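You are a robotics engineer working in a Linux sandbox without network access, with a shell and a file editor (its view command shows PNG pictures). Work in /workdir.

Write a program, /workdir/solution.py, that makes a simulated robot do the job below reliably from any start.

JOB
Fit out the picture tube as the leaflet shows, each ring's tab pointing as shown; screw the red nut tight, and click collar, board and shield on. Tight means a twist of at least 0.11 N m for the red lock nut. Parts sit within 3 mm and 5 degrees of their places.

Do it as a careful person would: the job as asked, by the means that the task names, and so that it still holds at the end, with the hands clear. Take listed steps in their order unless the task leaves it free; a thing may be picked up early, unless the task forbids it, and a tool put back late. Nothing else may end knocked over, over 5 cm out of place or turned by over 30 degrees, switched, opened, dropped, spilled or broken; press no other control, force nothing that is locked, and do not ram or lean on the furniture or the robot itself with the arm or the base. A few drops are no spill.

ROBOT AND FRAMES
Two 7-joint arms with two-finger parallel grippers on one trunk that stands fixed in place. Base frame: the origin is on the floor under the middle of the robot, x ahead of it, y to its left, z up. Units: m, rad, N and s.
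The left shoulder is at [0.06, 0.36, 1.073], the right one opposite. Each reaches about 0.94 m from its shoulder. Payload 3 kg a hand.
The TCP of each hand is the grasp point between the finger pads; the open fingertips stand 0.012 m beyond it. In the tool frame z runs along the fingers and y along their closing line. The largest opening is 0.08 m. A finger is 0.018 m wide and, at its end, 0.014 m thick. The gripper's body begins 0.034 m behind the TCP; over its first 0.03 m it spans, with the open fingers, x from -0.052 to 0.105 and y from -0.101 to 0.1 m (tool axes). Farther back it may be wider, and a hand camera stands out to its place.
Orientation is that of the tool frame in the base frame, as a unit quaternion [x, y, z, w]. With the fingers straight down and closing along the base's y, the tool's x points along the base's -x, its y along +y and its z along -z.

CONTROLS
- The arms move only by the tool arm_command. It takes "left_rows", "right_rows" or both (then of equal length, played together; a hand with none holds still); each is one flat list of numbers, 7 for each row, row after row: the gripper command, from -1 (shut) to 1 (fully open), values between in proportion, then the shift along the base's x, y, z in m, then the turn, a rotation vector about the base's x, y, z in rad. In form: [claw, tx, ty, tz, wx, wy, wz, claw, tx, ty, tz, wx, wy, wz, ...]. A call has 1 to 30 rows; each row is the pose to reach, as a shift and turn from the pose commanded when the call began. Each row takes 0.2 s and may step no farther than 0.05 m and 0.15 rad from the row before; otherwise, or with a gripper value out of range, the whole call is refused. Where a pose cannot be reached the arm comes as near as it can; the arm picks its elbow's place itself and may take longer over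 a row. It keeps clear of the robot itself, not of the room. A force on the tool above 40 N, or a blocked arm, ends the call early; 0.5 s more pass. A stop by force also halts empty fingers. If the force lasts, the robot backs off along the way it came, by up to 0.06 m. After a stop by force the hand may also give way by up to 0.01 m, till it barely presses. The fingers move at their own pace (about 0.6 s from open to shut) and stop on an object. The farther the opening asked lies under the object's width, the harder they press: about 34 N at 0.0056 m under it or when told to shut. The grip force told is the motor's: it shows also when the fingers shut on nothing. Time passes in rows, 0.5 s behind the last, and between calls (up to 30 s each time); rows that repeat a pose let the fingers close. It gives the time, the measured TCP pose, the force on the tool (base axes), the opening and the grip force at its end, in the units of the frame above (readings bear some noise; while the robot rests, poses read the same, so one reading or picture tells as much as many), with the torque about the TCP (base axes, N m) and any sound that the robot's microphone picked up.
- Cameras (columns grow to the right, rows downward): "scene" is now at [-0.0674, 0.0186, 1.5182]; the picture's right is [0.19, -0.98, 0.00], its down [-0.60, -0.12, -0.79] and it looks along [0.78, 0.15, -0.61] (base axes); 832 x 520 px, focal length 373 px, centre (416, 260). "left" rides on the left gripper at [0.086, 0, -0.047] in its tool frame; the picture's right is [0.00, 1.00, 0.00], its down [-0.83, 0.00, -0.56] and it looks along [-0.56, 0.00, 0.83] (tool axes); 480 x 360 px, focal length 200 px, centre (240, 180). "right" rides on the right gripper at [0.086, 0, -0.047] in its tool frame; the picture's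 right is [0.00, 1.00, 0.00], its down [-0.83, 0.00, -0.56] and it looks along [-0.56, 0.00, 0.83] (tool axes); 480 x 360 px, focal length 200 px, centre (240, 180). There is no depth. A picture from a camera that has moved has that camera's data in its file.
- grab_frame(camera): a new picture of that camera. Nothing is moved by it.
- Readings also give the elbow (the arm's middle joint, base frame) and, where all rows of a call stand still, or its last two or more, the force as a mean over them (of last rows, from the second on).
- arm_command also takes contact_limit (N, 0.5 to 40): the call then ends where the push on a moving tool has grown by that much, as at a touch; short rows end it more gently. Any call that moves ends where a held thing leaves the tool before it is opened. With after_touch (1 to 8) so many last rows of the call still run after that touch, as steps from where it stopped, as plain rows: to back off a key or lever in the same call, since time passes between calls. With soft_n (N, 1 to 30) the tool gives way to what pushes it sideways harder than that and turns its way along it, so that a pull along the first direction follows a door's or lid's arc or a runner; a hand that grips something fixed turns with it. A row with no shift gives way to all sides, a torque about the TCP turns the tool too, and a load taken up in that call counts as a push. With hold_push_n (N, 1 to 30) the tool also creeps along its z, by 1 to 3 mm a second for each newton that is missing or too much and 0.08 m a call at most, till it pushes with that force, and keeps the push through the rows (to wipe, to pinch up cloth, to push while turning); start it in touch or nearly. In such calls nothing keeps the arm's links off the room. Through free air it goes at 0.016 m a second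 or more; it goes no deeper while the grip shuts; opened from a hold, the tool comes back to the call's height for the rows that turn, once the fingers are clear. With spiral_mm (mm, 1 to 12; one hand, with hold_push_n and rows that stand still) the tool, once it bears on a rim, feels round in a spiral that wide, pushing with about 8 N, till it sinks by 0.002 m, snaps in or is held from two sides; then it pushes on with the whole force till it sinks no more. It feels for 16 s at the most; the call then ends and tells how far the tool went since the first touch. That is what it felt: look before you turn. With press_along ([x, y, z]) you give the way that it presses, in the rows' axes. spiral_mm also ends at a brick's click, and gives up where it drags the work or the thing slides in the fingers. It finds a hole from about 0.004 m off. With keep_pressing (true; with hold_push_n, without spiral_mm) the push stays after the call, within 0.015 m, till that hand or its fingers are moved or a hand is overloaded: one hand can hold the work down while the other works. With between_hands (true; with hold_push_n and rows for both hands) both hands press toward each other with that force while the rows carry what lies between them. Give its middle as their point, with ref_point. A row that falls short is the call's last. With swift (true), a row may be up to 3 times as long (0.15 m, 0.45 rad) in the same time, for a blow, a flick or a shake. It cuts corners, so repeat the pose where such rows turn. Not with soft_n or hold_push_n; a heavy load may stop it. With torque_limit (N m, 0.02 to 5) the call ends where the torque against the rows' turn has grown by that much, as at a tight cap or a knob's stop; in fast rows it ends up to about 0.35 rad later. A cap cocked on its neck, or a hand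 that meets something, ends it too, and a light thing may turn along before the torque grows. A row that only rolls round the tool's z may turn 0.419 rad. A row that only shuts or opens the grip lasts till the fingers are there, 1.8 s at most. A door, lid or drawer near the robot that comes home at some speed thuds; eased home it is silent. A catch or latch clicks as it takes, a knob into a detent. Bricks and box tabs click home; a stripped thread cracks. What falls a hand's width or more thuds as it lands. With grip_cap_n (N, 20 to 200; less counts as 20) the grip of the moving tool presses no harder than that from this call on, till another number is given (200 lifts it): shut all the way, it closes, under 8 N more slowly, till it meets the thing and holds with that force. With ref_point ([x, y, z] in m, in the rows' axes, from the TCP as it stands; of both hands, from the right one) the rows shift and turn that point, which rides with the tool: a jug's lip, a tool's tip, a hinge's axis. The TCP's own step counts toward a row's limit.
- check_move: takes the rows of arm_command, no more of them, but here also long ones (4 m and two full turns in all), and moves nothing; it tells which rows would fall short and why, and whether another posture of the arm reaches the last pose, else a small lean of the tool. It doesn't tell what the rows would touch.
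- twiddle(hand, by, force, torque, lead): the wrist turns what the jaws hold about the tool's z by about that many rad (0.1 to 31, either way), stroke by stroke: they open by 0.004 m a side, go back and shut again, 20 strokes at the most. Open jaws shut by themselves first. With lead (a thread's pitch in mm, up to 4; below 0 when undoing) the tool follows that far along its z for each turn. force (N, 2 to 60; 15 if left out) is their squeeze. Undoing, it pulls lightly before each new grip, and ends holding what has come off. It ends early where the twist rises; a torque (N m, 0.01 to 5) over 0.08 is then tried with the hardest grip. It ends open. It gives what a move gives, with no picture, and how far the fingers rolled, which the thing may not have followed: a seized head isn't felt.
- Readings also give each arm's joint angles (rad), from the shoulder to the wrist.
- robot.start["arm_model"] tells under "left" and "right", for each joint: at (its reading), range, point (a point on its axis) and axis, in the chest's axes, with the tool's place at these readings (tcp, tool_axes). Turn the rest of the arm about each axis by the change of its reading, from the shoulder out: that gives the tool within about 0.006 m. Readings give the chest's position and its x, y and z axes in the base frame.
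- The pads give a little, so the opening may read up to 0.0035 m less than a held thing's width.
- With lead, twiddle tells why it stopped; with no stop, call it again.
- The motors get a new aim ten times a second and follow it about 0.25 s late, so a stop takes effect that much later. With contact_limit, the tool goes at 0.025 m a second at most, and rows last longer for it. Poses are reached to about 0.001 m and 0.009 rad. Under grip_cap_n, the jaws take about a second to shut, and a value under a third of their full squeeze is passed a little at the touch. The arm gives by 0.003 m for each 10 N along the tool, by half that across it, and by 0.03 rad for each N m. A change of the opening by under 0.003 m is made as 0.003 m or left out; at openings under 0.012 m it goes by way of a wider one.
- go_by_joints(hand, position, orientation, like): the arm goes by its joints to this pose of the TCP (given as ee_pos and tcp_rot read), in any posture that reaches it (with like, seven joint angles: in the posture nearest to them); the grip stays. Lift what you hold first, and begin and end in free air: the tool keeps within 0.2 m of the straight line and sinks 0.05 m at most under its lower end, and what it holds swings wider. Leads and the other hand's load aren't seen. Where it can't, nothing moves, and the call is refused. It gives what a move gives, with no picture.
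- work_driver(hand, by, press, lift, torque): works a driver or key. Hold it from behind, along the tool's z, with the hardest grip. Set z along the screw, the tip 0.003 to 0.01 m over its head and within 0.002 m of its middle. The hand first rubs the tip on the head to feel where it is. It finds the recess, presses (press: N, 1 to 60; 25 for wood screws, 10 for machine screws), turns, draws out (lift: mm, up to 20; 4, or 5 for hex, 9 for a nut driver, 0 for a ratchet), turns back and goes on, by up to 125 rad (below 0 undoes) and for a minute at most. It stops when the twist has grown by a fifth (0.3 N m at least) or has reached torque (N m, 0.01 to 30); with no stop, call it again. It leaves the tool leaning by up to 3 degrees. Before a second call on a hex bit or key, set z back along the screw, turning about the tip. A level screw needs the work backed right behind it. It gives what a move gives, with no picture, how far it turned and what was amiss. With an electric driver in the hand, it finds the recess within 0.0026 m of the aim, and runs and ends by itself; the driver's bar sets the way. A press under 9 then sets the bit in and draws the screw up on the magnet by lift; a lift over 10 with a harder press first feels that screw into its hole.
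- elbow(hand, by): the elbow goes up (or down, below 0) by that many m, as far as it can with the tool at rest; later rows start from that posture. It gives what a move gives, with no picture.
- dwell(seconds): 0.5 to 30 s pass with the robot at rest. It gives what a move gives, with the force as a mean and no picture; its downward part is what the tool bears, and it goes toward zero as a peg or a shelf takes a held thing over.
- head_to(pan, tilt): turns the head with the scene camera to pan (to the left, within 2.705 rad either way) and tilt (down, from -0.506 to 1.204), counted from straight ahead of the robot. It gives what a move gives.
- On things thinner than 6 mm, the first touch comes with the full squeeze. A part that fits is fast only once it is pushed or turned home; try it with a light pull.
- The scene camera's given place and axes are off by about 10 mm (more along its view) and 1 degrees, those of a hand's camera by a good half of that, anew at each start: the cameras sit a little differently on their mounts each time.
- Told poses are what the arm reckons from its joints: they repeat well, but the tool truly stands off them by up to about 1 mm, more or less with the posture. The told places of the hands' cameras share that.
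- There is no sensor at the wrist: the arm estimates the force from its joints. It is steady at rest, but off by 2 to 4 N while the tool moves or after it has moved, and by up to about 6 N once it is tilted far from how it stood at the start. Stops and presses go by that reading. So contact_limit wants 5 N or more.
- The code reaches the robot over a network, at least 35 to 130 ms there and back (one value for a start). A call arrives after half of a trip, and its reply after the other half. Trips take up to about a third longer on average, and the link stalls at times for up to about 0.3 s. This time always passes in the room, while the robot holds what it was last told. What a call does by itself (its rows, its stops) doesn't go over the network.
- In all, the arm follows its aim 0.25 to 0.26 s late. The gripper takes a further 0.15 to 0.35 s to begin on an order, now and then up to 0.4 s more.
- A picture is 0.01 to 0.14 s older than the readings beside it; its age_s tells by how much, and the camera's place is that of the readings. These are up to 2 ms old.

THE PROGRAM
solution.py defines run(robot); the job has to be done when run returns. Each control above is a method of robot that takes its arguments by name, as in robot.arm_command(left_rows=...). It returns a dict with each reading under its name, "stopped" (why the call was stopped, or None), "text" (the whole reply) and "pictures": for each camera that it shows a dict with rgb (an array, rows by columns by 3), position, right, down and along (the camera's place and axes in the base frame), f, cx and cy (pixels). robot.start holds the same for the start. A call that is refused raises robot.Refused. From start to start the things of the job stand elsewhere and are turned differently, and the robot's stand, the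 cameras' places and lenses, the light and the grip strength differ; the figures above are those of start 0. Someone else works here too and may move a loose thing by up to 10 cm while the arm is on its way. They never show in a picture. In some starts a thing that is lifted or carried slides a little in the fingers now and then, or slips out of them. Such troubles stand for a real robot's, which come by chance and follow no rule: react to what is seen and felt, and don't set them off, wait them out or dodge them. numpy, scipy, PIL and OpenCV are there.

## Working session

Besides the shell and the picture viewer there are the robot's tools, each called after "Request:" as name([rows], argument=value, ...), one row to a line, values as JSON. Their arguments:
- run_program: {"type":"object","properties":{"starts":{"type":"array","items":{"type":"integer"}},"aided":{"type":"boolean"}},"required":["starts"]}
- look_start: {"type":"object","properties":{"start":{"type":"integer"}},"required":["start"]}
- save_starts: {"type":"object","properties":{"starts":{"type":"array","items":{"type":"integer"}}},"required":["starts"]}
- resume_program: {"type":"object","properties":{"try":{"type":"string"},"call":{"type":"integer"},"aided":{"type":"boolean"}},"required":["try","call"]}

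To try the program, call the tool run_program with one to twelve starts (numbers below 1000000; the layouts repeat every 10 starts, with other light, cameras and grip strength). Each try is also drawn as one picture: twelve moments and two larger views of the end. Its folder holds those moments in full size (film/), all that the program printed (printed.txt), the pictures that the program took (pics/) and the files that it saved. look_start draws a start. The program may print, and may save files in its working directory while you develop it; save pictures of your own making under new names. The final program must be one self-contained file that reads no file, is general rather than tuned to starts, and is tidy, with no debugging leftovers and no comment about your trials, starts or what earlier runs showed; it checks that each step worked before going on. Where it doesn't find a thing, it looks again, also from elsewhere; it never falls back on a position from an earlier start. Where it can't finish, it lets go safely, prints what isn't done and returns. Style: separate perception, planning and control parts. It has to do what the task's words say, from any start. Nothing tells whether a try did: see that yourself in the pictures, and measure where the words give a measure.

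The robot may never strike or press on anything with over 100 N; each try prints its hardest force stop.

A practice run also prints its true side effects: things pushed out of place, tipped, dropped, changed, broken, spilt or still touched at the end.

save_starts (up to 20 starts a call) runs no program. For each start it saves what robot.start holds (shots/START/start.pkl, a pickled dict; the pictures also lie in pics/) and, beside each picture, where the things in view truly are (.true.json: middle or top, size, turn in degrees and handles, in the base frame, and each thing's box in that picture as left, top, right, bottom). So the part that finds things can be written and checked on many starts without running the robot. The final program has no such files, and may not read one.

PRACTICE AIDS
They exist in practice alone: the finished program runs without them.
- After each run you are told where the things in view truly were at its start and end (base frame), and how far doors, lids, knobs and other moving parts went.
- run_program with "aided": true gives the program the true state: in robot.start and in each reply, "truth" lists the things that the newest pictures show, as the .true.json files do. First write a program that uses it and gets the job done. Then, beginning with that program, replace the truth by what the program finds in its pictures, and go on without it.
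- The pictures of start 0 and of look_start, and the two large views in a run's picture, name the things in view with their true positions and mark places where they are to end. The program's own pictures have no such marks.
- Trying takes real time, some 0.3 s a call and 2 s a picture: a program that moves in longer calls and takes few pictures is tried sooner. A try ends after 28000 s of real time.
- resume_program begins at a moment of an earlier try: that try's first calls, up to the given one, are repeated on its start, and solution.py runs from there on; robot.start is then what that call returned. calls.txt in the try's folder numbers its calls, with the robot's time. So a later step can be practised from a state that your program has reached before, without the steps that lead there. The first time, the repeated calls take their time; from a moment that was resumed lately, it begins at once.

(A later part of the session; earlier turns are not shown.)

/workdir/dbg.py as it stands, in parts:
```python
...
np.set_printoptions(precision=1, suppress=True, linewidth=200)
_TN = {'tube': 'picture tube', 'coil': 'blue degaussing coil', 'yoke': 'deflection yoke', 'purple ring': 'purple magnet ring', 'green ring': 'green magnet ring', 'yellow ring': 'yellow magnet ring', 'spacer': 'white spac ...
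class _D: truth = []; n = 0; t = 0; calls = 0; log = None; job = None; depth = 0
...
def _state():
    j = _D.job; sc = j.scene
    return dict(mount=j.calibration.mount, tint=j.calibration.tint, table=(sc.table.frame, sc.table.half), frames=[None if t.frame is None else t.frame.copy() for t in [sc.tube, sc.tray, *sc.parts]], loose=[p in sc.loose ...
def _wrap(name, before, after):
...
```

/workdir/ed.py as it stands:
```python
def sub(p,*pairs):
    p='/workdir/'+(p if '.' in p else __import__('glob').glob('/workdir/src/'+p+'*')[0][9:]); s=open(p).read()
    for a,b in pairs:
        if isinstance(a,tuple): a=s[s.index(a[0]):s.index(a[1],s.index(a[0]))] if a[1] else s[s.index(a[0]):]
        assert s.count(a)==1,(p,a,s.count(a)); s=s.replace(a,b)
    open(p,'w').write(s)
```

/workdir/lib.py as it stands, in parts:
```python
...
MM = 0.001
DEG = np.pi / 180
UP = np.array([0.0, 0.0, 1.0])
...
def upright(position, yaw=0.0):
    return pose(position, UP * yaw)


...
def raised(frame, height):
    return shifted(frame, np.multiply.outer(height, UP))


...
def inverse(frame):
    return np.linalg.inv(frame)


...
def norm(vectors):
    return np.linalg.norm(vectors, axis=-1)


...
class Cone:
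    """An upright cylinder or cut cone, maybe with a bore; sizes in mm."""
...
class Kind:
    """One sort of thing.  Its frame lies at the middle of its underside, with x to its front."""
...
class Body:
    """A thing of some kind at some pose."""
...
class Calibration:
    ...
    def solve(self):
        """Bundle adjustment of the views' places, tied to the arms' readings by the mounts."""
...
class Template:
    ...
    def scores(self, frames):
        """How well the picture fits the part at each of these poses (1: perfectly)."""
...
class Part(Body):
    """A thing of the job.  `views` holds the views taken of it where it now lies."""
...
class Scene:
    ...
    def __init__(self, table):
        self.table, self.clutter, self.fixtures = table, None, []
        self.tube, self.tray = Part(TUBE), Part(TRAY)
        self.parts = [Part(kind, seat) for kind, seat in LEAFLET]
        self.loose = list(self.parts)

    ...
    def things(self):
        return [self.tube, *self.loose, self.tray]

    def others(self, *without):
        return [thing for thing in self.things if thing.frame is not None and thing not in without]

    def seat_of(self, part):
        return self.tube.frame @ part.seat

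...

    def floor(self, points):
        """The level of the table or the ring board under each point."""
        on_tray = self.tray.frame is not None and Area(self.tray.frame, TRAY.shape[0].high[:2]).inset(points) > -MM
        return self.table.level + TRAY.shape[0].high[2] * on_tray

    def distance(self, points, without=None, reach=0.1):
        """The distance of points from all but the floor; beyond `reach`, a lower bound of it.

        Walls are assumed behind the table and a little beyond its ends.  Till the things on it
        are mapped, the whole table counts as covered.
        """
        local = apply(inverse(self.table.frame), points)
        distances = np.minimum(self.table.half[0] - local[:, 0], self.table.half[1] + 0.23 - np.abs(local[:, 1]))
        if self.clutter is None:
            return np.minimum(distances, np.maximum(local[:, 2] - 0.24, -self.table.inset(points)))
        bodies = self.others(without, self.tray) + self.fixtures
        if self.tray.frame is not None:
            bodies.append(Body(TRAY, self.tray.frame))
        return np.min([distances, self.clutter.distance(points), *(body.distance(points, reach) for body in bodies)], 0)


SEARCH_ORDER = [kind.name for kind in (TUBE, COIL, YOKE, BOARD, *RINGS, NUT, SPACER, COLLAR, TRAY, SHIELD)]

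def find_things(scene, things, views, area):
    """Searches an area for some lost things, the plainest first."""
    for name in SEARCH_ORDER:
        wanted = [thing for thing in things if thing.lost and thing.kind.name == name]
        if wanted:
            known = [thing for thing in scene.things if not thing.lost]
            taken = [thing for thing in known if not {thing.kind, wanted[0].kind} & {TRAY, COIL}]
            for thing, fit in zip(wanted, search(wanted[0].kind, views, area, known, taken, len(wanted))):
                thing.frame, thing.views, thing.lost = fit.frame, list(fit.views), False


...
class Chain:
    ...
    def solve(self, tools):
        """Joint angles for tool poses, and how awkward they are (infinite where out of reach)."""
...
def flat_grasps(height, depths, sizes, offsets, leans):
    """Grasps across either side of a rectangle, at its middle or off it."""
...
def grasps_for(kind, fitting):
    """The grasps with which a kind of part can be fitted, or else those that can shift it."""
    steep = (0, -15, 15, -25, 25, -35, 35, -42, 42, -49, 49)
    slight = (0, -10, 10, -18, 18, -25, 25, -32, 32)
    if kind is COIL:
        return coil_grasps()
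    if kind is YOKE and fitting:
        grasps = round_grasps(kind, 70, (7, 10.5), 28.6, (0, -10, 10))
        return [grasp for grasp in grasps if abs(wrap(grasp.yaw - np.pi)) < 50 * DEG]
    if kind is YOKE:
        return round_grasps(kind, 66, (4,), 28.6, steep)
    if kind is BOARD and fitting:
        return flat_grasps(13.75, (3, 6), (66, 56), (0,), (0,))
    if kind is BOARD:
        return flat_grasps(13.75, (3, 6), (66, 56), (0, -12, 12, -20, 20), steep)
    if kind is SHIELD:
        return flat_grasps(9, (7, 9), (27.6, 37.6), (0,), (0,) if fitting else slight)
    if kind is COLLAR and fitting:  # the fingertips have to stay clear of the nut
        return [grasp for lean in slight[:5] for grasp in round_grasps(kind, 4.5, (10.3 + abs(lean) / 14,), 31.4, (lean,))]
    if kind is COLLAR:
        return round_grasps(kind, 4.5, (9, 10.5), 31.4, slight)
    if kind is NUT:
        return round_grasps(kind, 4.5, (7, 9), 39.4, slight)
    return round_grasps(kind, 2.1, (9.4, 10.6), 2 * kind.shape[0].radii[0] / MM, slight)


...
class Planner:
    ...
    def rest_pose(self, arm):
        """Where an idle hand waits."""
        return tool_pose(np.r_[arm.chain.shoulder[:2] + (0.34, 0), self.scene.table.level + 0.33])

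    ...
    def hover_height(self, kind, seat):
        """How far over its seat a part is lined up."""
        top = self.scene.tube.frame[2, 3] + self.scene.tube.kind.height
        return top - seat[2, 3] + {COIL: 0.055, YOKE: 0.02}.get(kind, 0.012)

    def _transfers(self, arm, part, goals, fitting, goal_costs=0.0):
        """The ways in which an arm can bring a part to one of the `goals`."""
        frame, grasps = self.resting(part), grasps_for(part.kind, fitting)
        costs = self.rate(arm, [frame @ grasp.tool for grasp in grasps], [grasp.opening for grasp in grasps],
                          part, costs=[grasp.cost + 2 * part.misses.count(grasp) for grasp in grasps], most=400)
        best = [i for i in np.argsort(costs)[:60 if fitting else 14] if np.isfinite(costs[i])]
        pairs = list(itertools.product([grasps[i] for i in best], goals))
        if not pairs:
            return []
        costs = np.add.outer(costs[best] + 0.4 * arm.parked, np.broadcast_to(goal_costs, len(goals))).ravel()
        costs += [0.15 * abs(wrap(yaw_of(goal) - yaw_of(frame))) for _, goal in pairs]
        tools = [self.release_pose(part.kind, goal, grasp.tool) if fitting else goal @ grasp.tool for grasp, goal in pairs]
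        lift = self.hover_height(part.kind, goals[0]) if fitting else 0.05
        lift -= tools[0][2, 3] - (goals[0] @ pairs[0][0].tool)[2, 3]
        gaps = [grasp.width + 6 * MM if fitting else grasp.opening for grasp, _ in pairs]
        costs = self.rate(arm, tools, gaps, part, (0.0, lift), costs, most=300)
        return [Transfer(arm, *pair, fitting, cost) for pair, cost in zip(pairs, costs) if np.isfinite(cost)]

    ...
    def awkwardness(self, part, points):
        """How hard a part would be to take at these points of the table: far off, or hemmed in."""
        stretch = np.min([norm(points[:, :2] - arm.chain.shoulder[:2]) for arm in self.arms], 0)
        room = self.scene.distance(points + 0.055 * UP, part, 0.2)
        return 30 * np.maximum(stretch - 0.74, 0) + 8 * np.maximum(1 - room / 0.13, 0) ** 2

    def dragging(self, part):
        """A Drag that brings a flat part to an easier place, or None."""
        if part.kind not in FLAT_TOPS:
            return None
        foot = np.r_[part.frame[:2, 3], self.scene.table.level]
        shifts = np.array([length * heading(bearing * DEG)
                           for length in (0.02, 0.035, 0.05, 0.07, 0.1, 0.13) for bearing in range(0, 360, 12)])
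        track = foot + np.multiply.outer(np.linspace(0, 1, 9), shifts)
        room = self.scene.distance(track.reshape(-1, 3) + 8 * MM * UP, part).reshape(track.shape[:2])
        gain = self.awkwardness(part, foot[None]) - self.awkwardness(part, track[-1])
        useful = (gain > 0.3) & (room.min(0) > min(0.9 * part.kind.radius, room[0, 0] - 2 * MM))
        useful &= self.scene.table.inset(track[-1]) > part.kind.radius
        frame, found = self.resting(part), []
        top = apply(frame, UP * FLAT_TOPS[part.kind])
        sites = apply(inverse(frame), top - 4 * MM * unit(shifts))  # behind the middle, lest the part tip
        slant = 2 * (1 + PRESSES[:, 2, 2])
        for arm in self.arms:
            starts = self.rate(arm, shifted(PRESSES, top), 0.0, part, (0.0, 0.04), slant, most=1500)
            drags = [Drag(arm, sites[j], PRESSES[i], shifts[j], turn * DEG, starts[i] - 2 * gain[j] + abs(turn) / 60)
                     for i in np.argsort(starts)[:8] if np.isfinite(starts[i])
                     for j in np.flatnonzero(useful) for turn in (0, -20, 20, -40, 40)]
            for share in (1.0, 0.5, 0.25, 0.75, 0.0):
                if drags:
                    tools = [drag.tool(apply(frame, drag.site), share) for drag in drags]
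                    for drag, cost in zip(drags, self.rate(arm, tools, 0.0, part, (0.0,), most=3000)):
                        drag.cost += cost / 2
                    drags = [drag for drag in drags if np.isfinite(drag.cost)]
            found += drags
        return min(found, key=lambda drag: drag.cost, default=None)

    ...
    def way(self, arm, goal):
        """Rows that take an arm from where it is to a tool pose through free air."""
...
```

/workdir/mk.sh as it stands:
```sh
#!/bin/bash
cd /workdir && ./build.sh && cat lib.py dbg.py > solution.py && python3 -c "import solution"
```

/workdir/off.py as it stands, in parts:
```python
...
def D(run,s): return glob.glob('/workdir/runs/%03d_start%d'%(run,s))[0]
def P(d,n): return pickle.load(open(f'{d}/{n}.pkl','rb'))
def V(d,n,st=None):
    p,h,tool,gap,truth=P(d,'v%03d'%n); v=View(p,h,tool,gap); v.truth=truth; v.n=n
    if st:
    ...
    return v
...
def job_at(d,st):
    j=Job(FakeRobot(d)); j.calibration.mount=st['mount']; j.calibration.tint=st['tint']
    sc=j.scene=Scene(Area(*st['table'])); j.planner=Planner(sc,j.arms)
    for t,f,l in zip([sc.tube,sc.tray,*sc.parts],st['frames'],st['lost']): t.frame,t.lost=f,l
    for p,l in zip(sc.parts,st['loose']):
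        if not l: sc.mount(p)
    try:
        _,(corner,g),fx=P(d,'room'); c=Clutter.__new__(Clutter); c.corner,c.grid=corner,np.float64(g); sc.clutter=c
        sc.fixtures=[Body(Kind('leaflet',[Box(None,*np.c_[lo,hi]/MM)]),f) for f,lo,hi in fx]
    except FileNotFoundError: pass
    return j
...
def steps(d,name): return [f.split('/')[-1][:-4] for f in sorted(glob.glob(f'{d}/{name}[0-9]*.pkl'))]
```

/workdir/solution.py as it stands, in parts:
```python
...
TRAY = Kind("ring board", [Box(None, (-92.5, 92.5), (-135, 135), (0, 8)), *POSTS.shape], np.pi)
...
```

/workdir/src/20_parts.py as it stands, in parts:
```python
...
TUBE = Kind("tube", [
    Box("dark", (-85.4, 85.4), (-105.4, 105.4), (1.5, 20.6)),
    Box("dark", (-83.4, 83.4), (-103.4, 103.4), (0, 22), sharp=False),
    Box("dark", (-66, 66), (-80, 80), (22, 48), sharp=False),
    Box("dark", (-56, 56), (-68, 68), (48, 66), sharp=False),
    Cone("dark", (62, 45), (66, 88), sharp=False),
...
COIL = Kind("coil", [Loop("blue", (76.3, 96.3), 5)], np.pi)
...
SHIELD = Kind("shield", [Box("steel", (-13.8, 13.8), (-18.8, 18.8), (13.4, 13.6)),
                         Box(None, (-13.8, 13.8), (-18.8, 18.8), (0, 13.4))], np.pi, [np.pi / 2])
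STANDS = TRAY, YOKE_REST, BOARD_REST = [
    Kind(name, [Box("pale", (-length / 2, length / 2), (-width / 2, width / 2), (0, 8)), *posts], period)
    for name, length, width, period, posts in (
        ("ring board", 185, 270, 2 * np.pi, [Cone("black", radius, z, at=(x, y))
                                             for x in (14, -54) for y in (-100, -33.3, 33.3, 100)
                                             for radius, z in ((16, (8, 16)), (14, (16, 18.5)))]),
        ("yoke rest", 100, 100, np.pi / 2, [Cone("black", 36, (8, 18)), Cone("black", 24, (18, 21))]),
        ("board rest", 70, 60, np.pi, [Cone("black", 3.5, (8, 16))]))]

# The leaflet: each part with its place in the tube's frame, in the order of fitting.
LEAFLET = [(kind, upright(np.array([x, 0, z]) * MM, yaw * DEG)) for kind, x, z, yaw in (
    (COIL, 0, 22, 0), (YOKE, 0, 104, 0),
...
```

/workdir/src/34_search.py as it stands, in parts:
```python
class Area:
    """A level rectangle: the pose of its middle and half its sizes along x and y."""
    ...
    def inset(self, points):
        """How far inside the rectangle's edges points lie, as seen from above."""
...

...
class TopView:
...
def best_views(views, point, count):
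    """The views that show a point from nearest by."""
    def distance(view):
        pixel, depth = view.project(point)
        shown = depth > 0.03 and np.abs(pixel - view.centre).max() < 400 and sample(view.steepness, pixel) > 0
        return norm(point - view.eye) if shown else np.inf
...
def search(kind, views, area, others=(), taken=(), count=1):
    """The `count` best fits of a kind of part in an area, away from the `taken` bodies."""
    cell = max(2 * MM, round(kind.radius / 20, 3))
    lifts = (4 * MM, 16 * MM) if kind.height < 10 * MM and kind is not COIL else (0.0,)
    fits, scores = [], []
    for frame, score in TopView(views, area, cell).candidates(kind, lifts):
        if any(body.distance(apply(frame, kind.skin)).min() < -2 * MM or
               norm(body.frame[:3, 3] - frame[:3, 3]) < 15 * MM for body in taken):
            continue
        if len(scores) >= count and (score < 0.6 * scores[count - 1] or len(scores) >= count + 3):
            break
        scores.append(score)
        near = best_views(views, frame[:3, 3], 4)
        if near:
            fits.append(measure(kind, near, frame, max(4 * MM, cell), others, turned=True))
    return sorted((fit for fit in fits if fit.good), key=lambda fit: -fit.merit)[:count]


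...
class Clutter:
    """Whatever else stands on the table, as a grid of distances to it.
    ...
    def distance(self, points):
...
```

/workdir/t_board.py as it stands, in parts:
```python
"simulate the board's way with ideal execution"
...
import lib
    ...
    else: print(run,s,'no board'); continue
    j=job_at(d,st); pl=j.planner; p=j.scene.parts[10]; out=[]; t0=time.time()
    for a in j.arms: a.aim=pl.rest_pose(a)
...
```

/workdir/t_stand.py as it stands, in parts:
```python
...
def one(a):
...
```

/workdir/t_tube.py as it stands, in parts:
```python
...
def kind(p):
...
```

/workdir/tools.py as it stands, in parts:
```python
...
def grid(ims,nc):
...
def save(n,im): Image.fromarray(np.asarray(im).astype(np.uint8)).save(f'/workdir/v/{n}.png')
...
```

View /workdir/v/a.png

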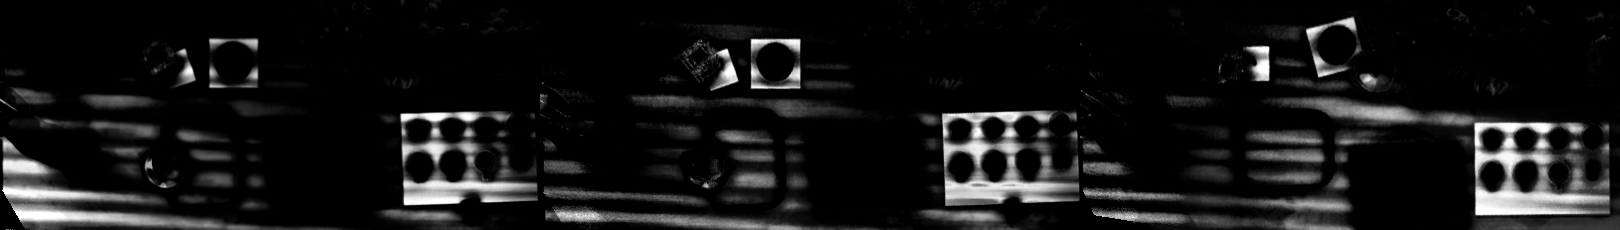

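```bash
cd /workdir; export OMP_NUM_THREADS=1; python3 - <<'E'
from ed import sub
sub('20',('''        ("board rest", 70, 60, np.pi, [Cone("black", 3.5, (8, 16))]))]
''','''        ("board rest", 70, 60, np.pi, [Cone("black", 3.5, (8, 16))]))]
POSTS = {kind: Kind("posts", kind.shape[1:]) for kind in STANDS}
PLATE = 8 * MM  # the thickness of the stands' plates
'''))
sub('34',('''        if len(scores) >= count and (score < 0.6 * scores[count - 1] or len(scores) >= count + 3):
            break
''','''        enough = len(scores) >= count and (score < 0.6 * scores[count - 1] or len(scores) >= count + 3)
        if enough and (kind not in STANDS or len(scores) > 15 or any(fit.good for fit in fits)):
            break
'''))
sub('40',('self.tube, self.tray = Part(TUBE), Part(TRAY)','self.tube, self.stands = Part(TUBE), [Part(kind) for kind in STANDS]'),
('[self.tube, *self.loose, self.tray]','[self.tube, *self.loose, *self.stands]'),
(('    def floor(','    def distance('),'''    def off_plates(self, points):
        """How far points lie beside the nearest plate of a stand, as seen from above; negative over one."""
        plates = [Area(stand.frame, stand.kind.shape[0].high[:2]) for stand in self.stands if stand.frame is not None]
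        return np.min([np.ones(len(points)), *(-plate.inset(points) for plate in plates)], 0)

    def floor(self, points):
        """The level of the table or of a stand's plate under each point."""
        return self.table.level + PLATE * (self.off_plates(points) < MM)

'''),
('''        bodies = self.others(without, self.tray) + self.fixtures
        if self.tray.frame is not None:
            bodies.append(Body(TRAY, self.tray.frame))
''','''        bodies = [Body(POSTS.get(thing.kind, thing.kind), thing.frame) for thing in self.others(without)] + self.fixtures
'''))
sub('42',('COLLAR, TRAY, SHIELD)]','COLLAR, *STANDS, SHIELD)]'),
('''            known = [thing for thing in scene.things if not thing.lost]
            taken = [thing for thing in known if not {thing.kind, wanted[0].kind} & {TRAY, COIL}]
            for thing, fit in zip(wanted, search(wanted[0].kind, views, area, known, taken, len(wanted))):
''','''            kind, known = wanted[0].kind, [thing for thing in scene.things if not thing.lost]
            taken = [thing for thing in known
                     if COIL not in (kind, thing.kind) and (kind in STANDS) == (thing.kind in STANDS)]
            for thing, fit in zip(wanted, search(kind, views, area, known, taken, len(wanted))):
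'''))
sub('52',('flat_grasps(13.75, (3, 6), (66, 56), (0,), (0,))','flat_grasps(13.75, (3, 6, 8.5), (66, 56), (0,), (0,))'),
('flat_grasps(13.75, (3, 6), (66, 56), (0, -12','flat_grasps(13.75, (3, 6, 8.5), (66, 56), (0, -12'))
sub('54',(('        track = foot + np.multiply','        frame, found = self.resting'),'''        track = foot + np.multiply.outer(np.linspace(0, 1, 14), shifts)
        gain = self.awkwardness(part, foot[None]) - self.awkwardness(part, track[-1])
        useful = (gain > 0.3) & (self.scene.table.inset(track[-1]) > part.kind.radius)
        points, skin = track.reshape(-1, 3), part.kind.skin
        for room, wanted in ((self.scene.distance(points + 12 * MM * UP, part), 0.9 * part.kind.radius),
                             (self.scene.off_plates(points), norm(skin[skin[:, 2] < PLATE, :2]).max() + 4 * MM)):
            useful &= room.reshape(track.shape[:2]).min(0) > min(wanted, room[0] - 2 * MM)
'''))
s=open('dbg.py').read().replace("[sc.tube, sc.tray, *sc.parts]","[sc.tube, sc.stands[0], *sc.parts, *sc.stands[1:]]").replace("'ring board': 'ring board'}","'ring board': 'ring board', 'yoke rest': 'yoke rest', 'board rest': 'board rest'}"); open('dbg.py','w').write(s)
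s=open('off.py').read().replace("[sc.tube,sc.tray,*sc.parts]","[sc.tube,sc.stands[0],*sc.parts,*sc.stands[1:]]"); 
s+='''
def add_stands(j,d):
    "find the rests in an old run's survey"
    st,(ns,ar,_)=P(d,steps(d,'find_things')[0]); j0=job_at(d,st); views=[V(d,n,st) for n in ns]
    find_things(j0.scene,j0.scene.stands,views,j0.scene.table)
    for a,b in zip(j.scene.stands,j0.scene.stands): a.frame,a.lost=b.frame,b.lost
    j.scene.clutter=Clutter(views,j.scene.table,j0.scene.others()+j.scene.fixtures)
'''
open('off.py','w').write(s)
E
grep -n "tray" src/*.py mkres.py; ./mk.sh; sed -i 's/j=job_at(d,st); pl=/j=job_at(d,st); add_stands(j,d); pl=/; s/^for run,s in .*/for run,s in [(25,40),(25,42),(25,43),(25,44),(25,45),(25,46),(25,48),(25,49),(23,36),(23,37),(23,38),(23,33)]:/' t_board.py; python3 t_board.py; python3 t_stand.py 6 | tail -1
```

```text
mkres.py:20:    for t, f, l in zip([sc.tube, sc.tray, *sc.parts], st['frames'], st['lost']): t.frame, t.lost = f, l
25 40 0s @[0.96 0.21 0.86] y-54 loose11 | NONE
25 42 1s @[0.89 0.21 0.86] y105 loose11 | NONE
25 43 5s @[0.94 0.4  0.86] y-3 loose11 | drag[-105.   76.] t40 c-5.6 | drag[-13. -15.] t-20 c2.3 | drag[-34.  -7.] t0 c0.2 | drag[-70.   0.] t20 c2.3 | drag[-64.  28.] t0 c-2.7 | NONE
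25 44 3s @[0.93 0.19 0.86] y80 loose11 | drag[-91.  41.] t-20 c-8.0 | drag[-35.  61.] t0 c-1.0 | NONE
25 45 1s @[0.85 0.46 0.86] y-89 loose2 | NONE
25 46 1s @[0.86 0.48 0.87] y-141 loose11 | NONE
25 48 0s @[0.95 0.51 0.86] y99 loose11 | NONE
25 49 0s @[0.8  0.5  0.86] y3 loose2 | shift lean0 c3.4 | FIT 0.4
23 36 4s @[0.86 0.48 0.87] y-141 loose11 | drag[-64.  28.] t0 c-8.2 | drag[-10.  17.] t0 c-1.3 | drag[-17.  30.] t0 c-1.4 | NONE
23 37 1s @[ 0.84 -0.46  0.86] y-88 loose11 | shift lean-15 c4.5 | FIT 0.4
23 38 0s @[0.95 0.51 0.86] y99 loose11 | NONE
23 33 4s @[0.94 0.4  0.86] y-3 loose11 | drag[-105.   76.] t40 c-5.8 | drag[-32. -14.] t-20 c0.9 | drag[-70.   0.] t20 c3.6 | drag[-35.   0.] t0 c-0.1 | drag[-35.   0.] t0 c-0.5 | NONE
25/46 |  [ 673 -137  860] y-178 0.43/0.84 |  [860 335 861] y0 0.52/0.61 0.12/0.10 0.06/0.06 | NONE 0.14/0.08 0.04/0.13 0.18/0.20 0.15/0.00 0.05/0.02 0.15/0.10 0.17/0.24 0.12/0.00 0.07/0.03 0.06/0.02 0.03/0.03 0.12/0.14 0.09/0.00 0.15/0.15 -0.01/0.07 0.01/0.01
```

```bash
cd /workdir; grep -n -B7 -A7 "no free way" runs/025_start44/log.txt | cut -c1-190 | sed 's/arm_com //; s/  */ /g' | head -40; grep -B6 -A6 "blocked" runs/025_start44/log.txt | cut -c1-330| sed 's/arm_com //; s/  */ /g' | head -16
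```

```text
153- 603 c297 APPROACH nut
154- 612 c300 l go_by_j {} [399.4, 360.3, 1189.7] F [-0.7, -0.8, -0.7] gap 0.0495 J3 0.005 ['fold elbow [-0.081, 0.3579, 1.3681]']
155- 617 c304 confirm v85 nut [777.2, -224.8, 876.6] y-9 t0 | 0.76/0.91 0.77/0.95 0.64/0.93 0.64/0.94
156- 617 c304 TAKE nut right yaw 45 lean -10 cost 1.3 goal [0.672, 0.168, 1.029]
157- 622 c307 r {'contact_limit': 6} [776.2, -225.3, 888.6] F [1.9, -0.3, 2.4] gap 0.0538 J3 0.241 []
158- 626 c311 held_pose v86 nut [776.6, -223.8, 923.4] y-9 t0 d[ 0.1 0. 0.2 0. -0.1 -0. ] | 0.79/0.94 0.79/0.96
159- 626 c311 LINE_UP
160: 626 c311 FAILED the right arm has no free way
161- 626 c311 RECOVER
162- 633 c312 SET_DOWN
163- 638 c314 held_pose v87 nut [592.5, -148.3, 891.3] y111 t0 dNONE | 0.67/0.44 0.62/0.42
164- 641 c316 r {'contact_limit': 6} [595.2, -149.5, 873.6] F [0.6, -1.2, 2.2] gap 0.039 J3 0.682 ['stopped in row 9 (right hand): TOUCH']
165- 645 c319 ATTEMPT nut
166- 645 c319 APPROACH nut
167- 653 c322 r go_by_j {} [399.5, -359.8, 1189.4] F [1.2, 0.2, 0.4] gap 0.0511 J3 0.002 ['fold elbow [-0.0799, -0.359, 1.3681]']
--
185- 789 c351 APPROACH collar
186- 795 c353 l go_by_j {} [399.4, 360.1, 1189.1] F [-0.4, -0.8, 0.5] gap 0.0601 J3 0.0 ['fold elbow [-0.08, 0.3598, 1.3679]']
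187- 800 c357 confirm v95 collar [709.6, -231.0, 876.8] y1 t0 | 0.85/0.95 0.85/0.95 0.81/0.94 0.80/0.94
188- 800 c357 TAKE collar right yaw 45 lean -10 cost 1.9 goal [0.671, 0.168, 1.04]
189- 807 c362 r {'contact_limit': 6} [708.6, -232.2, 892.6] F [-0.3, 1.5, 1.6] gap 0.0449 J3 -0.08 []
190- 811 c366 held_pose v96 collar [708.7, -231.2, 923.2] y1 t0 d[ 0.4 0. 0.4 0.1 -0.1 -0. ] | 0.50/0.98 0.50/0.98
191- 811 c366 LINE_UP
192: 811 c366 FAILED the right arm has no free way
193- 811 c366 RECOVER
194- 817 c367 SET_DOWN
195- 821 c369 held_pose v97 collar [594.2, -149.4, 890.8] y-89 t0 d[ 0. -0. 0.1 0.1 0.1 -0. ] | 0.50/0.91 0.50/0.91
196- 825 c371 r {'contact_limit': 6} [592.9, -147.2, 876.5] F [1.2, 0.4, 2.4] gap 0.03 J3 -0.417 ['stopped in row 9 (right hand): TOUCH']
197- 829 c374 ATTEMPT collar
198- 829 c374 APPROACH collar
199- 833 c376 r go_by_j {} [524.4, -359.8, 1189.5] F [0.3, 0.5, 0.8] gap 0.0421 J3 -0.592 ['fold elbow [0.0479, -0.4299, 1.3921]', 'the right forearm leant on something, up to 13 N', 's
 811 c366 RECOVER
 817 c367 SET_DOWN
 821 c369 held_pose v97 collar [594.2, -149.4, 890.8] y-89 t0 d[ 0. -0. 0.1 0.1 0.1 -0. ] | 0.50/0.91 0.50/0.91
 825 c371 r {'contact_limit': 6} [592.9, -147.2, 876.5] F [1.2, 0.4, 2.4] gap 0.03 J3 -0.417 ['stopped in row 9 (right hand): TOUCH']
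 829 c374 ATTEMPT collar
 829 c374 APPROACH collar
 833 c376 r go_by_j {} [524.4, -359.8, 1189.5] F [0.3, 0.5, 0.8] gap 0.0421 J3 -0.592 ['fold elbow [0.0479, -0.4299, 1.3921]', 'the right forearm leant on something, up to 13 N', 'stops so far: 1', 'stopped (right hand): the arm was blocked (forearm on something outside)']
 837 c377 l {} [596.2, -147.3, 961.1] F [0.1, -1.1, 0.2] gap 0.0449 J3 0.37 ['the right forearm leant on something, up to 19 N', 'stops so far: 1']
 839 c379 l {} [596.3, -146.4, 916.8] F [-0.9, 0.0, -0.2] gap 0.0449 J3 0.29 ['the right forearm leant on something, up to 10 N', 'stops so far: 1']
 839 c380 confirm v99 collar [594.0, -148.1, 860.7] y-89 t0 LOST | 0.30/0.41 0.31/0.41
 839 c380 FIND collar
 844 c381 l {} [531.0, 359.6, 1189.6] F [0.1, -0.1, 0.4] gap 0.0449 J3 0.003 ['the right forearm leant on something, up to 21 N', 'stops so far: 1']
 845 c382 l go_by_j {} [400.1, 359.8, 1189.0] F [-2.0, 0.1, -0.6] gap 0.0449 J3 0.002 ['fold elbow [-0.0799, 0.3602, 1.3679]', 'the right forearm leant on something, up to 10 N', 'stops so far: 1']
--
 893 c405 r {'hold_push_n': 29} [668.7, 165.4, 1055.2] F [-2.7, -3.3, 28.2] gap 0.03 J3 -0.321 ['heard: snap', 'stops so far: 1']
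 894 c406 r {} [668.8, 165.5, 1055.3] F [-0.1, -1.9, 8.4] gap 0.03 J3 -0.318 ['stops so far: 1']
```

```bash
cd /workdir; export OMP_NUM_THREADS=1; cat > t.py <<'E'
from off import *
d=D(25,44)
for name in ('held_pose086','held_pose096'):
    st,(i,g,n)=P(d,name); j=job_at(d,st); pl=j.planner; v=V(d,n,st); a=j.arms[1]; p=j.scene.parts[i]
    a.load,a.grip,a.aim,a.opening=p,g,v.tool,0
    class L: pass
    rd=j.link.readings=dict(j.link.readings); rd['right_finger_gap']=v.gap
    o=j.arms[0]; rd['left_joint angles']=o.chain.solve(pl.rest_pose(o)[None])[0][0]
    best=None
    for turn in np.arange(0,360,20):
        goal=j.scene.seat_of(p)@upright((0,0,0),turn*DEG); T=raised(goal,pl.hover_height(p.kind,goal))@inverse(g)
        q,s=a.chain.solve(T[None])
        if np.isfinite(s[0]):
            try: r=len(pl.way(a,T))
            except Failed: r='NO'
            print(name,turn,T[:3,3],q[0],s,r)
E
python3 t.py
```

```text
held_pose086 340 [0.67 0.17 1.1 ] [ 0.71  0.93  0.    0.62 -0.    1.42  0.02] [0.99] 17
held_pose096 340 [0.67 0.17 1.1 ] [ 0.71  0.92  0.    0.64 -0.    1.42  0.02] [0.93] 16
```

```bash
cd /workdir; export OMP_NUM_THREADS=1; cat > t.py <<'E'
from off import *
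import sys
ims=[]
for a in ((25,40),(25,45),(25,48)):
    d=D(*a)
    for f in steps(d,'confirm'):
        st,b=P(d,f)
        if b[0]==10: break
    j=job_at(d,st); old=j.scene.clutter; add_stands(j,d); sc=j.scene; p=sc.parts[10]
    xs,ys=np.meshgrid(np.arange(1.05,0.5,-0.002),np.arange(0.8,-0.1,-0.002),indexing='ij'); pts=np.c_[xs.ravel(),ys.ravel(),np.full(xs.size,0.872)]
    R=sc.distance(pts,p).reshape(xs.shape); O=old.distance(pts).reshape(xs.shape); F=sc.off_plates(pts).reshape(xs.shape); B=p.distance(pts+[0,0,0.002]).reshape(xs.shape)
    im=np.dstack([np.clip(R/0.06,0,1)]*3)*200; im[F<0]*=[1,1,0.3]; im[(O<0.002)]=[255,0,0]; im[R<0.002]=[0,0,255];  im[B<0.001]=[0,255,0]; ims.append(np.uint8(im))
    print([(s.frame[:3,3].round(3),s.lost) if s.frame is not None else None for s in sc.stands])
save('a',grid(ims,3))
E
python3 t.py
```

```text
[(array([ 0.7 , -0.12,  0.86]), False), (array([0.91, 0.34, 0.86]), False), (array([0.91, 0.46, 0.86]), False)]
[(array([ 0.72, -0.14,  0.86]), False), (array([0.91, 0.34, 0.86]), False), (array([0.91, 0.46, 0.86]), False)]
[(array([ 0.7 , -0.13,  0.86]), False), (array([0.91, 0.33, 0.86]), False), (array([0.91, 0.46, 0.86]), False)]
```

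View /workdir/v/a.png

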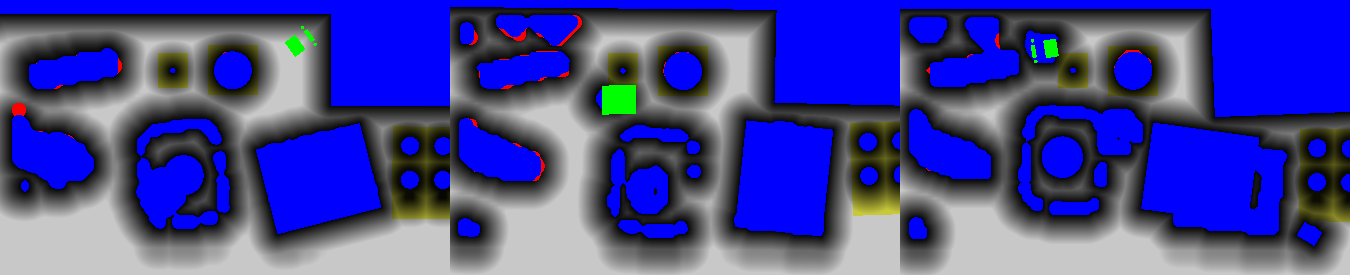

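```bash
cd /workdir; export OMP_NUM_THREADS=1; python3 - <<'E'
from ed import sub
sub('off.py',("j0=job_at(d,st); views","j0=job_at(d,P(d,steps(d,'track_tube')[0])[0]); views"))
sub('mkres.py',("[sc.tube, sc.tray, *sc.parts]","[sc.tube, sc.stands[0], *sc.parts, *sc.stands[1:]]"))
sub('54',("""        lift = self.hover_height(part.kind, goals[0]) if fitting else 0.05
""","""        lift = self.hover_height(part.kind, goals[0]) + 0.015 if fitting else 0.05  # with some reach to spare
"""))
E
./mk.sh; python3 t_board.py; cat mkres.py
```

```text
25 40 2s @[0.96 0.21 0.86] y-54 loose11 | drag[-127.   27.] t-40 c-6.1 | shift lean-15 c2.5 | FIT 0.2
25 42 1s @[0.89 0.21 0.86] y105 loose11 | drag[-6. 19.] t0 c0.7 | shift lean35 c5.8 | FIT 0.2
25 43 1s @[0.94 0.4  0.86] y-3 loose11 | drag[-130.    0.] t20 c-11.6 | FIT 1.5
25 44 2s @[0.93 0.19 0.86] y80 loose11 | drag[-119.   53.] t-40 c-8.9 | shift lean15 c1.8 | FIT 0.0
25 45 0s @[0.85 0.46 0.86] y-89 loose2 | FIT 0.8
25 46 1s @[0.86 0.48 0.87] y-141 loose11 | shift lean15 c0.7 | FIT 0.1
25 48 1s @[0.95 0.51 0.86] y99 loose11 | drag[-100.    0.] t0 c-2.6 | shift lean15 c2.2 | FIT 0.1
25 49 0s @[0.8  0.5  0.86] y3 loose2 | FIT 0.8
23 36 1s @[0.86 0.48 0.87] y-141 loose11 | shift lean15 c0.6 | FIT 0.2
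23 37 1s @[ 0.84 -0.46  0.86] y-88 loose11 | shift lean-15 c3.7 | FIT 0.1
23 38 0s @[0.95 0.51 0.86] y99 loose11 | NONE
23 33 1s @[0.94 0.4  0.86] y-3 loose11 | drag[-130.    0.] t20 c-11.7 | FIT 1.5
"mkres.py run start state_pickle 'code' -> solution.py that resumes with that state"
import sys,base64,zlib,pickle,subprocess,textwrap
subprocess.run('./mk.sh',shell=True)
from off import *
d=D(int(sys.argv[1]),int(sys.argv[2])); st=P(d,sys.argv[3])[0]; start=P(d,'start')
for p in start['pictures'].values(): p['rgb']=None
start.pop('truth',None)
blob=base64.b64encode(zlib.compress(pickle.dumps((st,start,P(d,'room'))))).decode()
open('solution.py','a').write('''
import base64, zlib
_BLOB = %r
class _Proxy:
    def __init__(s, r, start): s.__dict__.update(r=r, start=start)
    def __getattr__(s, k): return getattr(s.r, k)
def run(robot):
    st, start, (tb, (corner, g), fx) = pickle.loads(zlib.decompress(base64.b64decode(_BLOB)))
    job = Job(_Proxy(robot, start)); job.link.readings = robot.start
    job.calibration.mount, job.calibration.tint = st['mount'], st['tint']
    sc = job.scene = Scene(Area(*st['table'])); job.planner = Planner(sc, job.arms); parts = sc.parts
    for t, f, l in zip([sc.tube, sc.stands[0], *sc.parts, *sc.stands[1:]], st['frames'], st['lost']): t.frame, t.lost = f, l
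    for p, l in zip(sc.parts, st['loose']):
        if not l: sc.mount(p)
    c = Clutter.__new__(Clutter); c.corner, c.grid = corner, np.float64(g); sc.clutter = c
    sc.fixtures = [Body(Kind('leaflet', [Box(None, *np.c_[lo, hi] / MM)]), f) for f, lo, hi in fx]
    for a in job.arms: a.aim, a.opening = a.tool, a.gap
    def do(*ix):
        for i in ix:
            t = job.persist(job.attempt, parts[i], 4)
            if t: raise t
            sc.mount(parts[i])
    try:
%s
    except Exception: print(_tb.format_exc()[-900:])
    job.withdraw()
''' % (blob,textwrap.indent(sys.argv[4],' '*8)))
```

```bash
cd /workdir; export OMP_NUM_THREADS=1; python3 - <<'E'
from ed import sub
sub('54',(('        useful = (gain > 0.3) & (self.scene.table.inset','        frame, found = self.resting'),'''        points, skin = track.reshape(-1, 3), part.kind.skin
        for room, wanted in ((self.scene.distance(points + 12 * MM * UP, part), 0.9 * part.kind.radius),
                             (self.scene.off_plates(points), norm(skin[skin[:, 2] < PLATE, :2]).max() + 5 * MM)):
            squeeze = np.maximum(min(wanted, room[0]) - room.reshape(track.shape[:2]).min(0), 0) / wanted
            gain -= np.where(squeeze < 0.4, 12 * squeeze ** 2, np.inf)
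        useful = (gain > 0.3) & (self.scene.table.inset(track[-1]) > part.kind.radius)
'''))
E
./mk.sh; python3 t_board.py; grep -n -A75 "ATTEMPT collar" runs/025_start43/log.txt | head -64 | cut -c1-250 | sed "s/arm_com //; s/  */ /g; s/^[0-9]*- //; s/{'contact_limit': 6}/cl/; s/stopped in row/row/; s/ (right hand)//; s/J3 [-0-9.]* //; s/the right tool went since the first touch/went/"
```

```text
25 40 2s @[0.96 0.21 0.86] y-54 loose11 | drag[-127.   27.] t-40 c-6.1 | shift lean-15 c2.5 | FIT 0.2
25 42 2s @[0.89 0.21 0.86] y105 loose11 | drag[-6. 19.] t0 c0.7 | shift lean35 c5.8 | FIT 0.2
25 43 1s @[0.94 0.4  0.86] y-3 loose11 | drag[-130.    0.] t20 c-11.6 | FIT 1.5
25 44 2s @[0.93 0.19 0.86] y80 loose11 | drag[-119.   53.] t-40 c-8.9 | shift lean15 c1.8 | FIT 0.0
25 45 0s @[0.85 0.46 0.86] y-89 loose2 | FIT 0.8
25 46 1s @[0.86 0.48 0.87] y-141 loose11 | shift lean15 c0.7 | FIT 0.1
25 48 1s @[0.95 0.51 0.86] y99 loose11 | drag[-100.    0.] t0 c-2.6 | shift lean15 c2.2 | FIT 0.1
25 49 0s @[0.8  0.5  0.86] y3 loose2 | FIT 0.8
23 36 1s @[0.86 0.48 0.87] y-141 loose11 | shift lean15 c0.6 | FIT 0.2
23 37 1s @[ 0.84 -0.46  0.86] y-88 loose11 | shift lean-15 c3.7 | FIT 0.1
23 38 1s @[0.95 0.51 0.86] y99 loose11 | NONE
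23 33 1s @[0.94 0.4  0.86] y-3 loose11 | drag[-130.    0.] t20 c-11.7 | FIT 1.5
169: 652 c299 ATTEMPT collar
652 c299 APPROACH collar
657 c301 l go_by_j {} [399.3, 360.4, 1190.6] F [3.1, -0.4, -2.7] gap 0.0596 ['fold elbow [-0.08, 0.3621, 1.3681]']
663 c305 confirm v80 collar [732.1, -319.4, 875.1] y-0 t0 | 0.60/0.89 0.58/0.91 0.66/0.87 0.66/0.88
663 c305 TAKE collar right yaw 150 lean 0 cost 1.2 goal [0.705, 0.043, 1.04]
670 c309 r cl [732.3, -319.5, 890.0] F [0.0, -0.8, 0.2] gap 0.0459 []
673 c313 held_pose v81 collar [732.1, -318.7, 923.1] y-0 t1 d[-0.8 0. -0.4 -0.1 -1.2 0. ] | 0.50/0.83 0.50/0.84
673 c313 LINE_UP
678 c315 held_pose v82 collar [705.8, 43.8, 1087.0] y5 t0 d[ 0.3 0. -0.3 0. 0.1 0. ] | 0.50/0.91 0.50/0.91
678 c315 track_tube v82 [705.3, 44.9, 860.1] y-175 t0 | 0.56/0.68
679 c316 PUT_ON
682 c317 r cl [705.1, 44.4, 1070.6] F [-0.5, 0.1, 0.1] gap 0.0303 ['row 11: TOUCH']
683 c318 r cl [705.1, 44.4, 1069.1] F [0.3, -1.6, -0.6] gap 0.0303 ['row 2: TOUCH']
689 c319 r {'hold_push_n': 15, 'spiral_mm': 4} [704.5, 43.8, 1055.3] F [-0.4, -1.0, 2.4] gap 0.0303 ['went: [-0.0004, -0.0004, 0.0001]', 'row 10: it sank and bears
692 c320 r {'hold_push_n': 29} [705.1, 44.2, 1051.0] F [0.2, -2.3, 29.8] gap 0.0303 []
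699 c325 r {'hold_push_n': 29} [704.8, 44.0, 1050.8] F [-1.3, -2.6, 28.8] gap 0.0303 []
706 c330 r {'hold_push_n': 29} [704.5, 44.4, 1050.5] F [-2.9, -1.5, 28.9] gap 0.0303 []
713 c335 LINE_UP
714 c337 held_pose v83 collar [706.0, 44.8, 1085.5] y5 t0 dNONE | 0.50/0.22 0.50/0.21
714 c337 track_tube v83 [705.7, 45.1, 860.1] y-175 t0 | 0.56/0.64
718 c340 PUT_ON
720 c341 r cl [705.3, 44.5, 1071.0] F [1.0, -1.7, 0.3] gap 0.0303 ['row 11: TOUCH']
722 c342 r cl [705.2, 44.5, 1069.9] F [0.3, -1.6, 0.7] gap 0.0303 ['row 2: TOUCH']
729 c343 r {'hold_push_n': 15, 'spiral_mm': 4} [704.6, 43.9, 1050.8] F [-0.6, -1.7, 1.7] gap 0.0303 ['went: [-0.0006, -0.0004, -0.0001]', 'row 10: it sank and bear
731 c344 r {'hold_push_n': 29} [704.4, 44.0, 1050.6] F [-2.0, -3.3, 29.2] gap 0.0303 []
739 c349 r {'hold_push_n': 29} [704.3, 44.0, 1050.6] F [-0.6, -3.2, 29.1] gap 0.0303 []
746 c354 r {'hold_push_n': 29} [704.3, 44.2, 1050.6] F [-1.3, -3.6, 29.1] gap 0.0303 []
753 c359 LINE_UP
755 c361 held_pose v84 collar [706.5, 45.3, 1086.5] y4 t0 dNONE | 0.50/0.21 0.50/0.23
755 c361 track_tube v84 [706.1, 45.2, 860.1] y-175 t0 | 0.55/0.64
759 c364 PUT_ON
761 c365 r cl [705.5, 44.2, 1071.0] F [0.9, -1.1, 0.8] gap 0.0303 ['row 11: TOUCH']
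763 c366 r cl [705.2, 44.4, 1061.5] F [-0.2, 0.3, 0.0] gap 0.0303 ['row 5: TOUCH']
764 c367 r cl [705.0, 44.4, 1057.5] F [0.5, 0.5, 0.8] gap 0.0303 ['row 3: TOUCH']
766 c368 r cl [705.3, 44.3, 1053.2] F [0.3, 0.4, 1.6] gap 0.0303 ['row 3: TOUCH']
768 c369 r {'hold_push_n': 29} [705.3, 44.5, 1050.5] F [-4.1, -2.2, 28.4] gap 0.0303 []
776 c374 r {'hold_push_n': 29} [706.0, 44.2, 1050.5] F [-1.3, -1.5, 29.1] gap 0.0303 []
784 c379 r {'hold_push_n': 29} [705.9, 44.1, 1050.6] F [-1.5, -1.4, 28.7] gap 0.0303 []
790 c384 FAILED the collar does not go on
790 c384 RECOVER
792 c385 r {} [705.1, 43.2, 1126.2] F [-0.5, -0.6, 2.4] gap 0.0303 ['right hand out of reach, approached as far as the arm can: row 5 (row 5: the arm is stretched; short by 0.008 m and 0.0 rad)']
792 c385 SET_DOWN
799 c387 held_pose v85 collar [674.1, -110.0, 899.1] y-115 t0 dNONE | 0.50/0.17 0.50/0.17
803 c389 r cl [673.4, -109.8, 880.5] F [1.0, -1.2, 1.5] gap 0.0303 ['row 10: TOUCH']
213: 807 c392 ATTEMPT collar
807 c392 APPROACH collar
812 c396 confirm v87 collar [674.9, -109.0, 867.8] y-115 t0 | 0.92/0.92 0.92/0.92 0.92/0.92 0.92/0.92
812 c396 TAKE collar right yaw 240 lean 0 cost 0.8 goal [0.706, 0.045, 1.04]
819 c401 r cl [675.4, -108.8, 880.0] F [-0.3, -0.7, 1.7] gap 0.0451 ['row 11: TOUCH']
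825 c406 held_pose v88 collar [675.5, -108.3, 916.1] y-115 t1 d[-0.3 0. -0.4 -0. -0.3 0. ] | 0.50/0.85 0.50/0.86
825 c406 LINE_UP
829 c408 held_pose v89 collar [707.0, 44.8, 1086.5] y-115 t0 d[ 0.2 0.1 -0.2 -0. -0.1 -0. ] | 0.50/0.87 0.50/0.87
829 c408 track_tube v89 [706.1, 45.2, 860.1] y-175 t0 | 0.58/0.65
832 c411 PUT_ON
834 c412 r cl [706.0, 44.9, 1075.7] F [-0.1, -0.7, 1.4] gap 0.0303 ['row 9: TOUCH']
836 c413 r cl [705.7, 44.6, 1075.2] F [0.8, -0.7, 0.6] gap 0.0303 ['row 3: TOUCH']
839 c414 r {'hold_push_n': 15, 'spiral_mm': 4} [705.4, 44.0, 1054.9] F [-0.5, -1.9, 2.4] gap 0.0303 ['went: [-0.0004, -0.0004, -0.0204]', 'row 10: it sank and bears
842 c415 r {'hold_push_n': 29} [705.4, 44.3, 1050.9] F [-1.3, -2.8, 29.2] gap 0.0303 []
849 c420 r {'hold_push_n': 29} [705.2, 44.0, 1050.8] F [0.0, -2.2, 28.6] gap 0.0303 []
856 c425 r {'hold_push_n': 29} [705.1, 43.9, 1050.7] F [-2.8, -2.5, 29.5] gap 0.0303 []
863 c430 LINE_UP
864 c432 held_pose v90 collar [707.0, 45.8, 1085.8] y-115 t0 dNONE | 0.50/0.25 0.50/0.24
864 c432 track_tube v90 [705.5, 45.3, 860.1] y-175 t0 | 0.59/0.67
868 c435 PUT_ON
```

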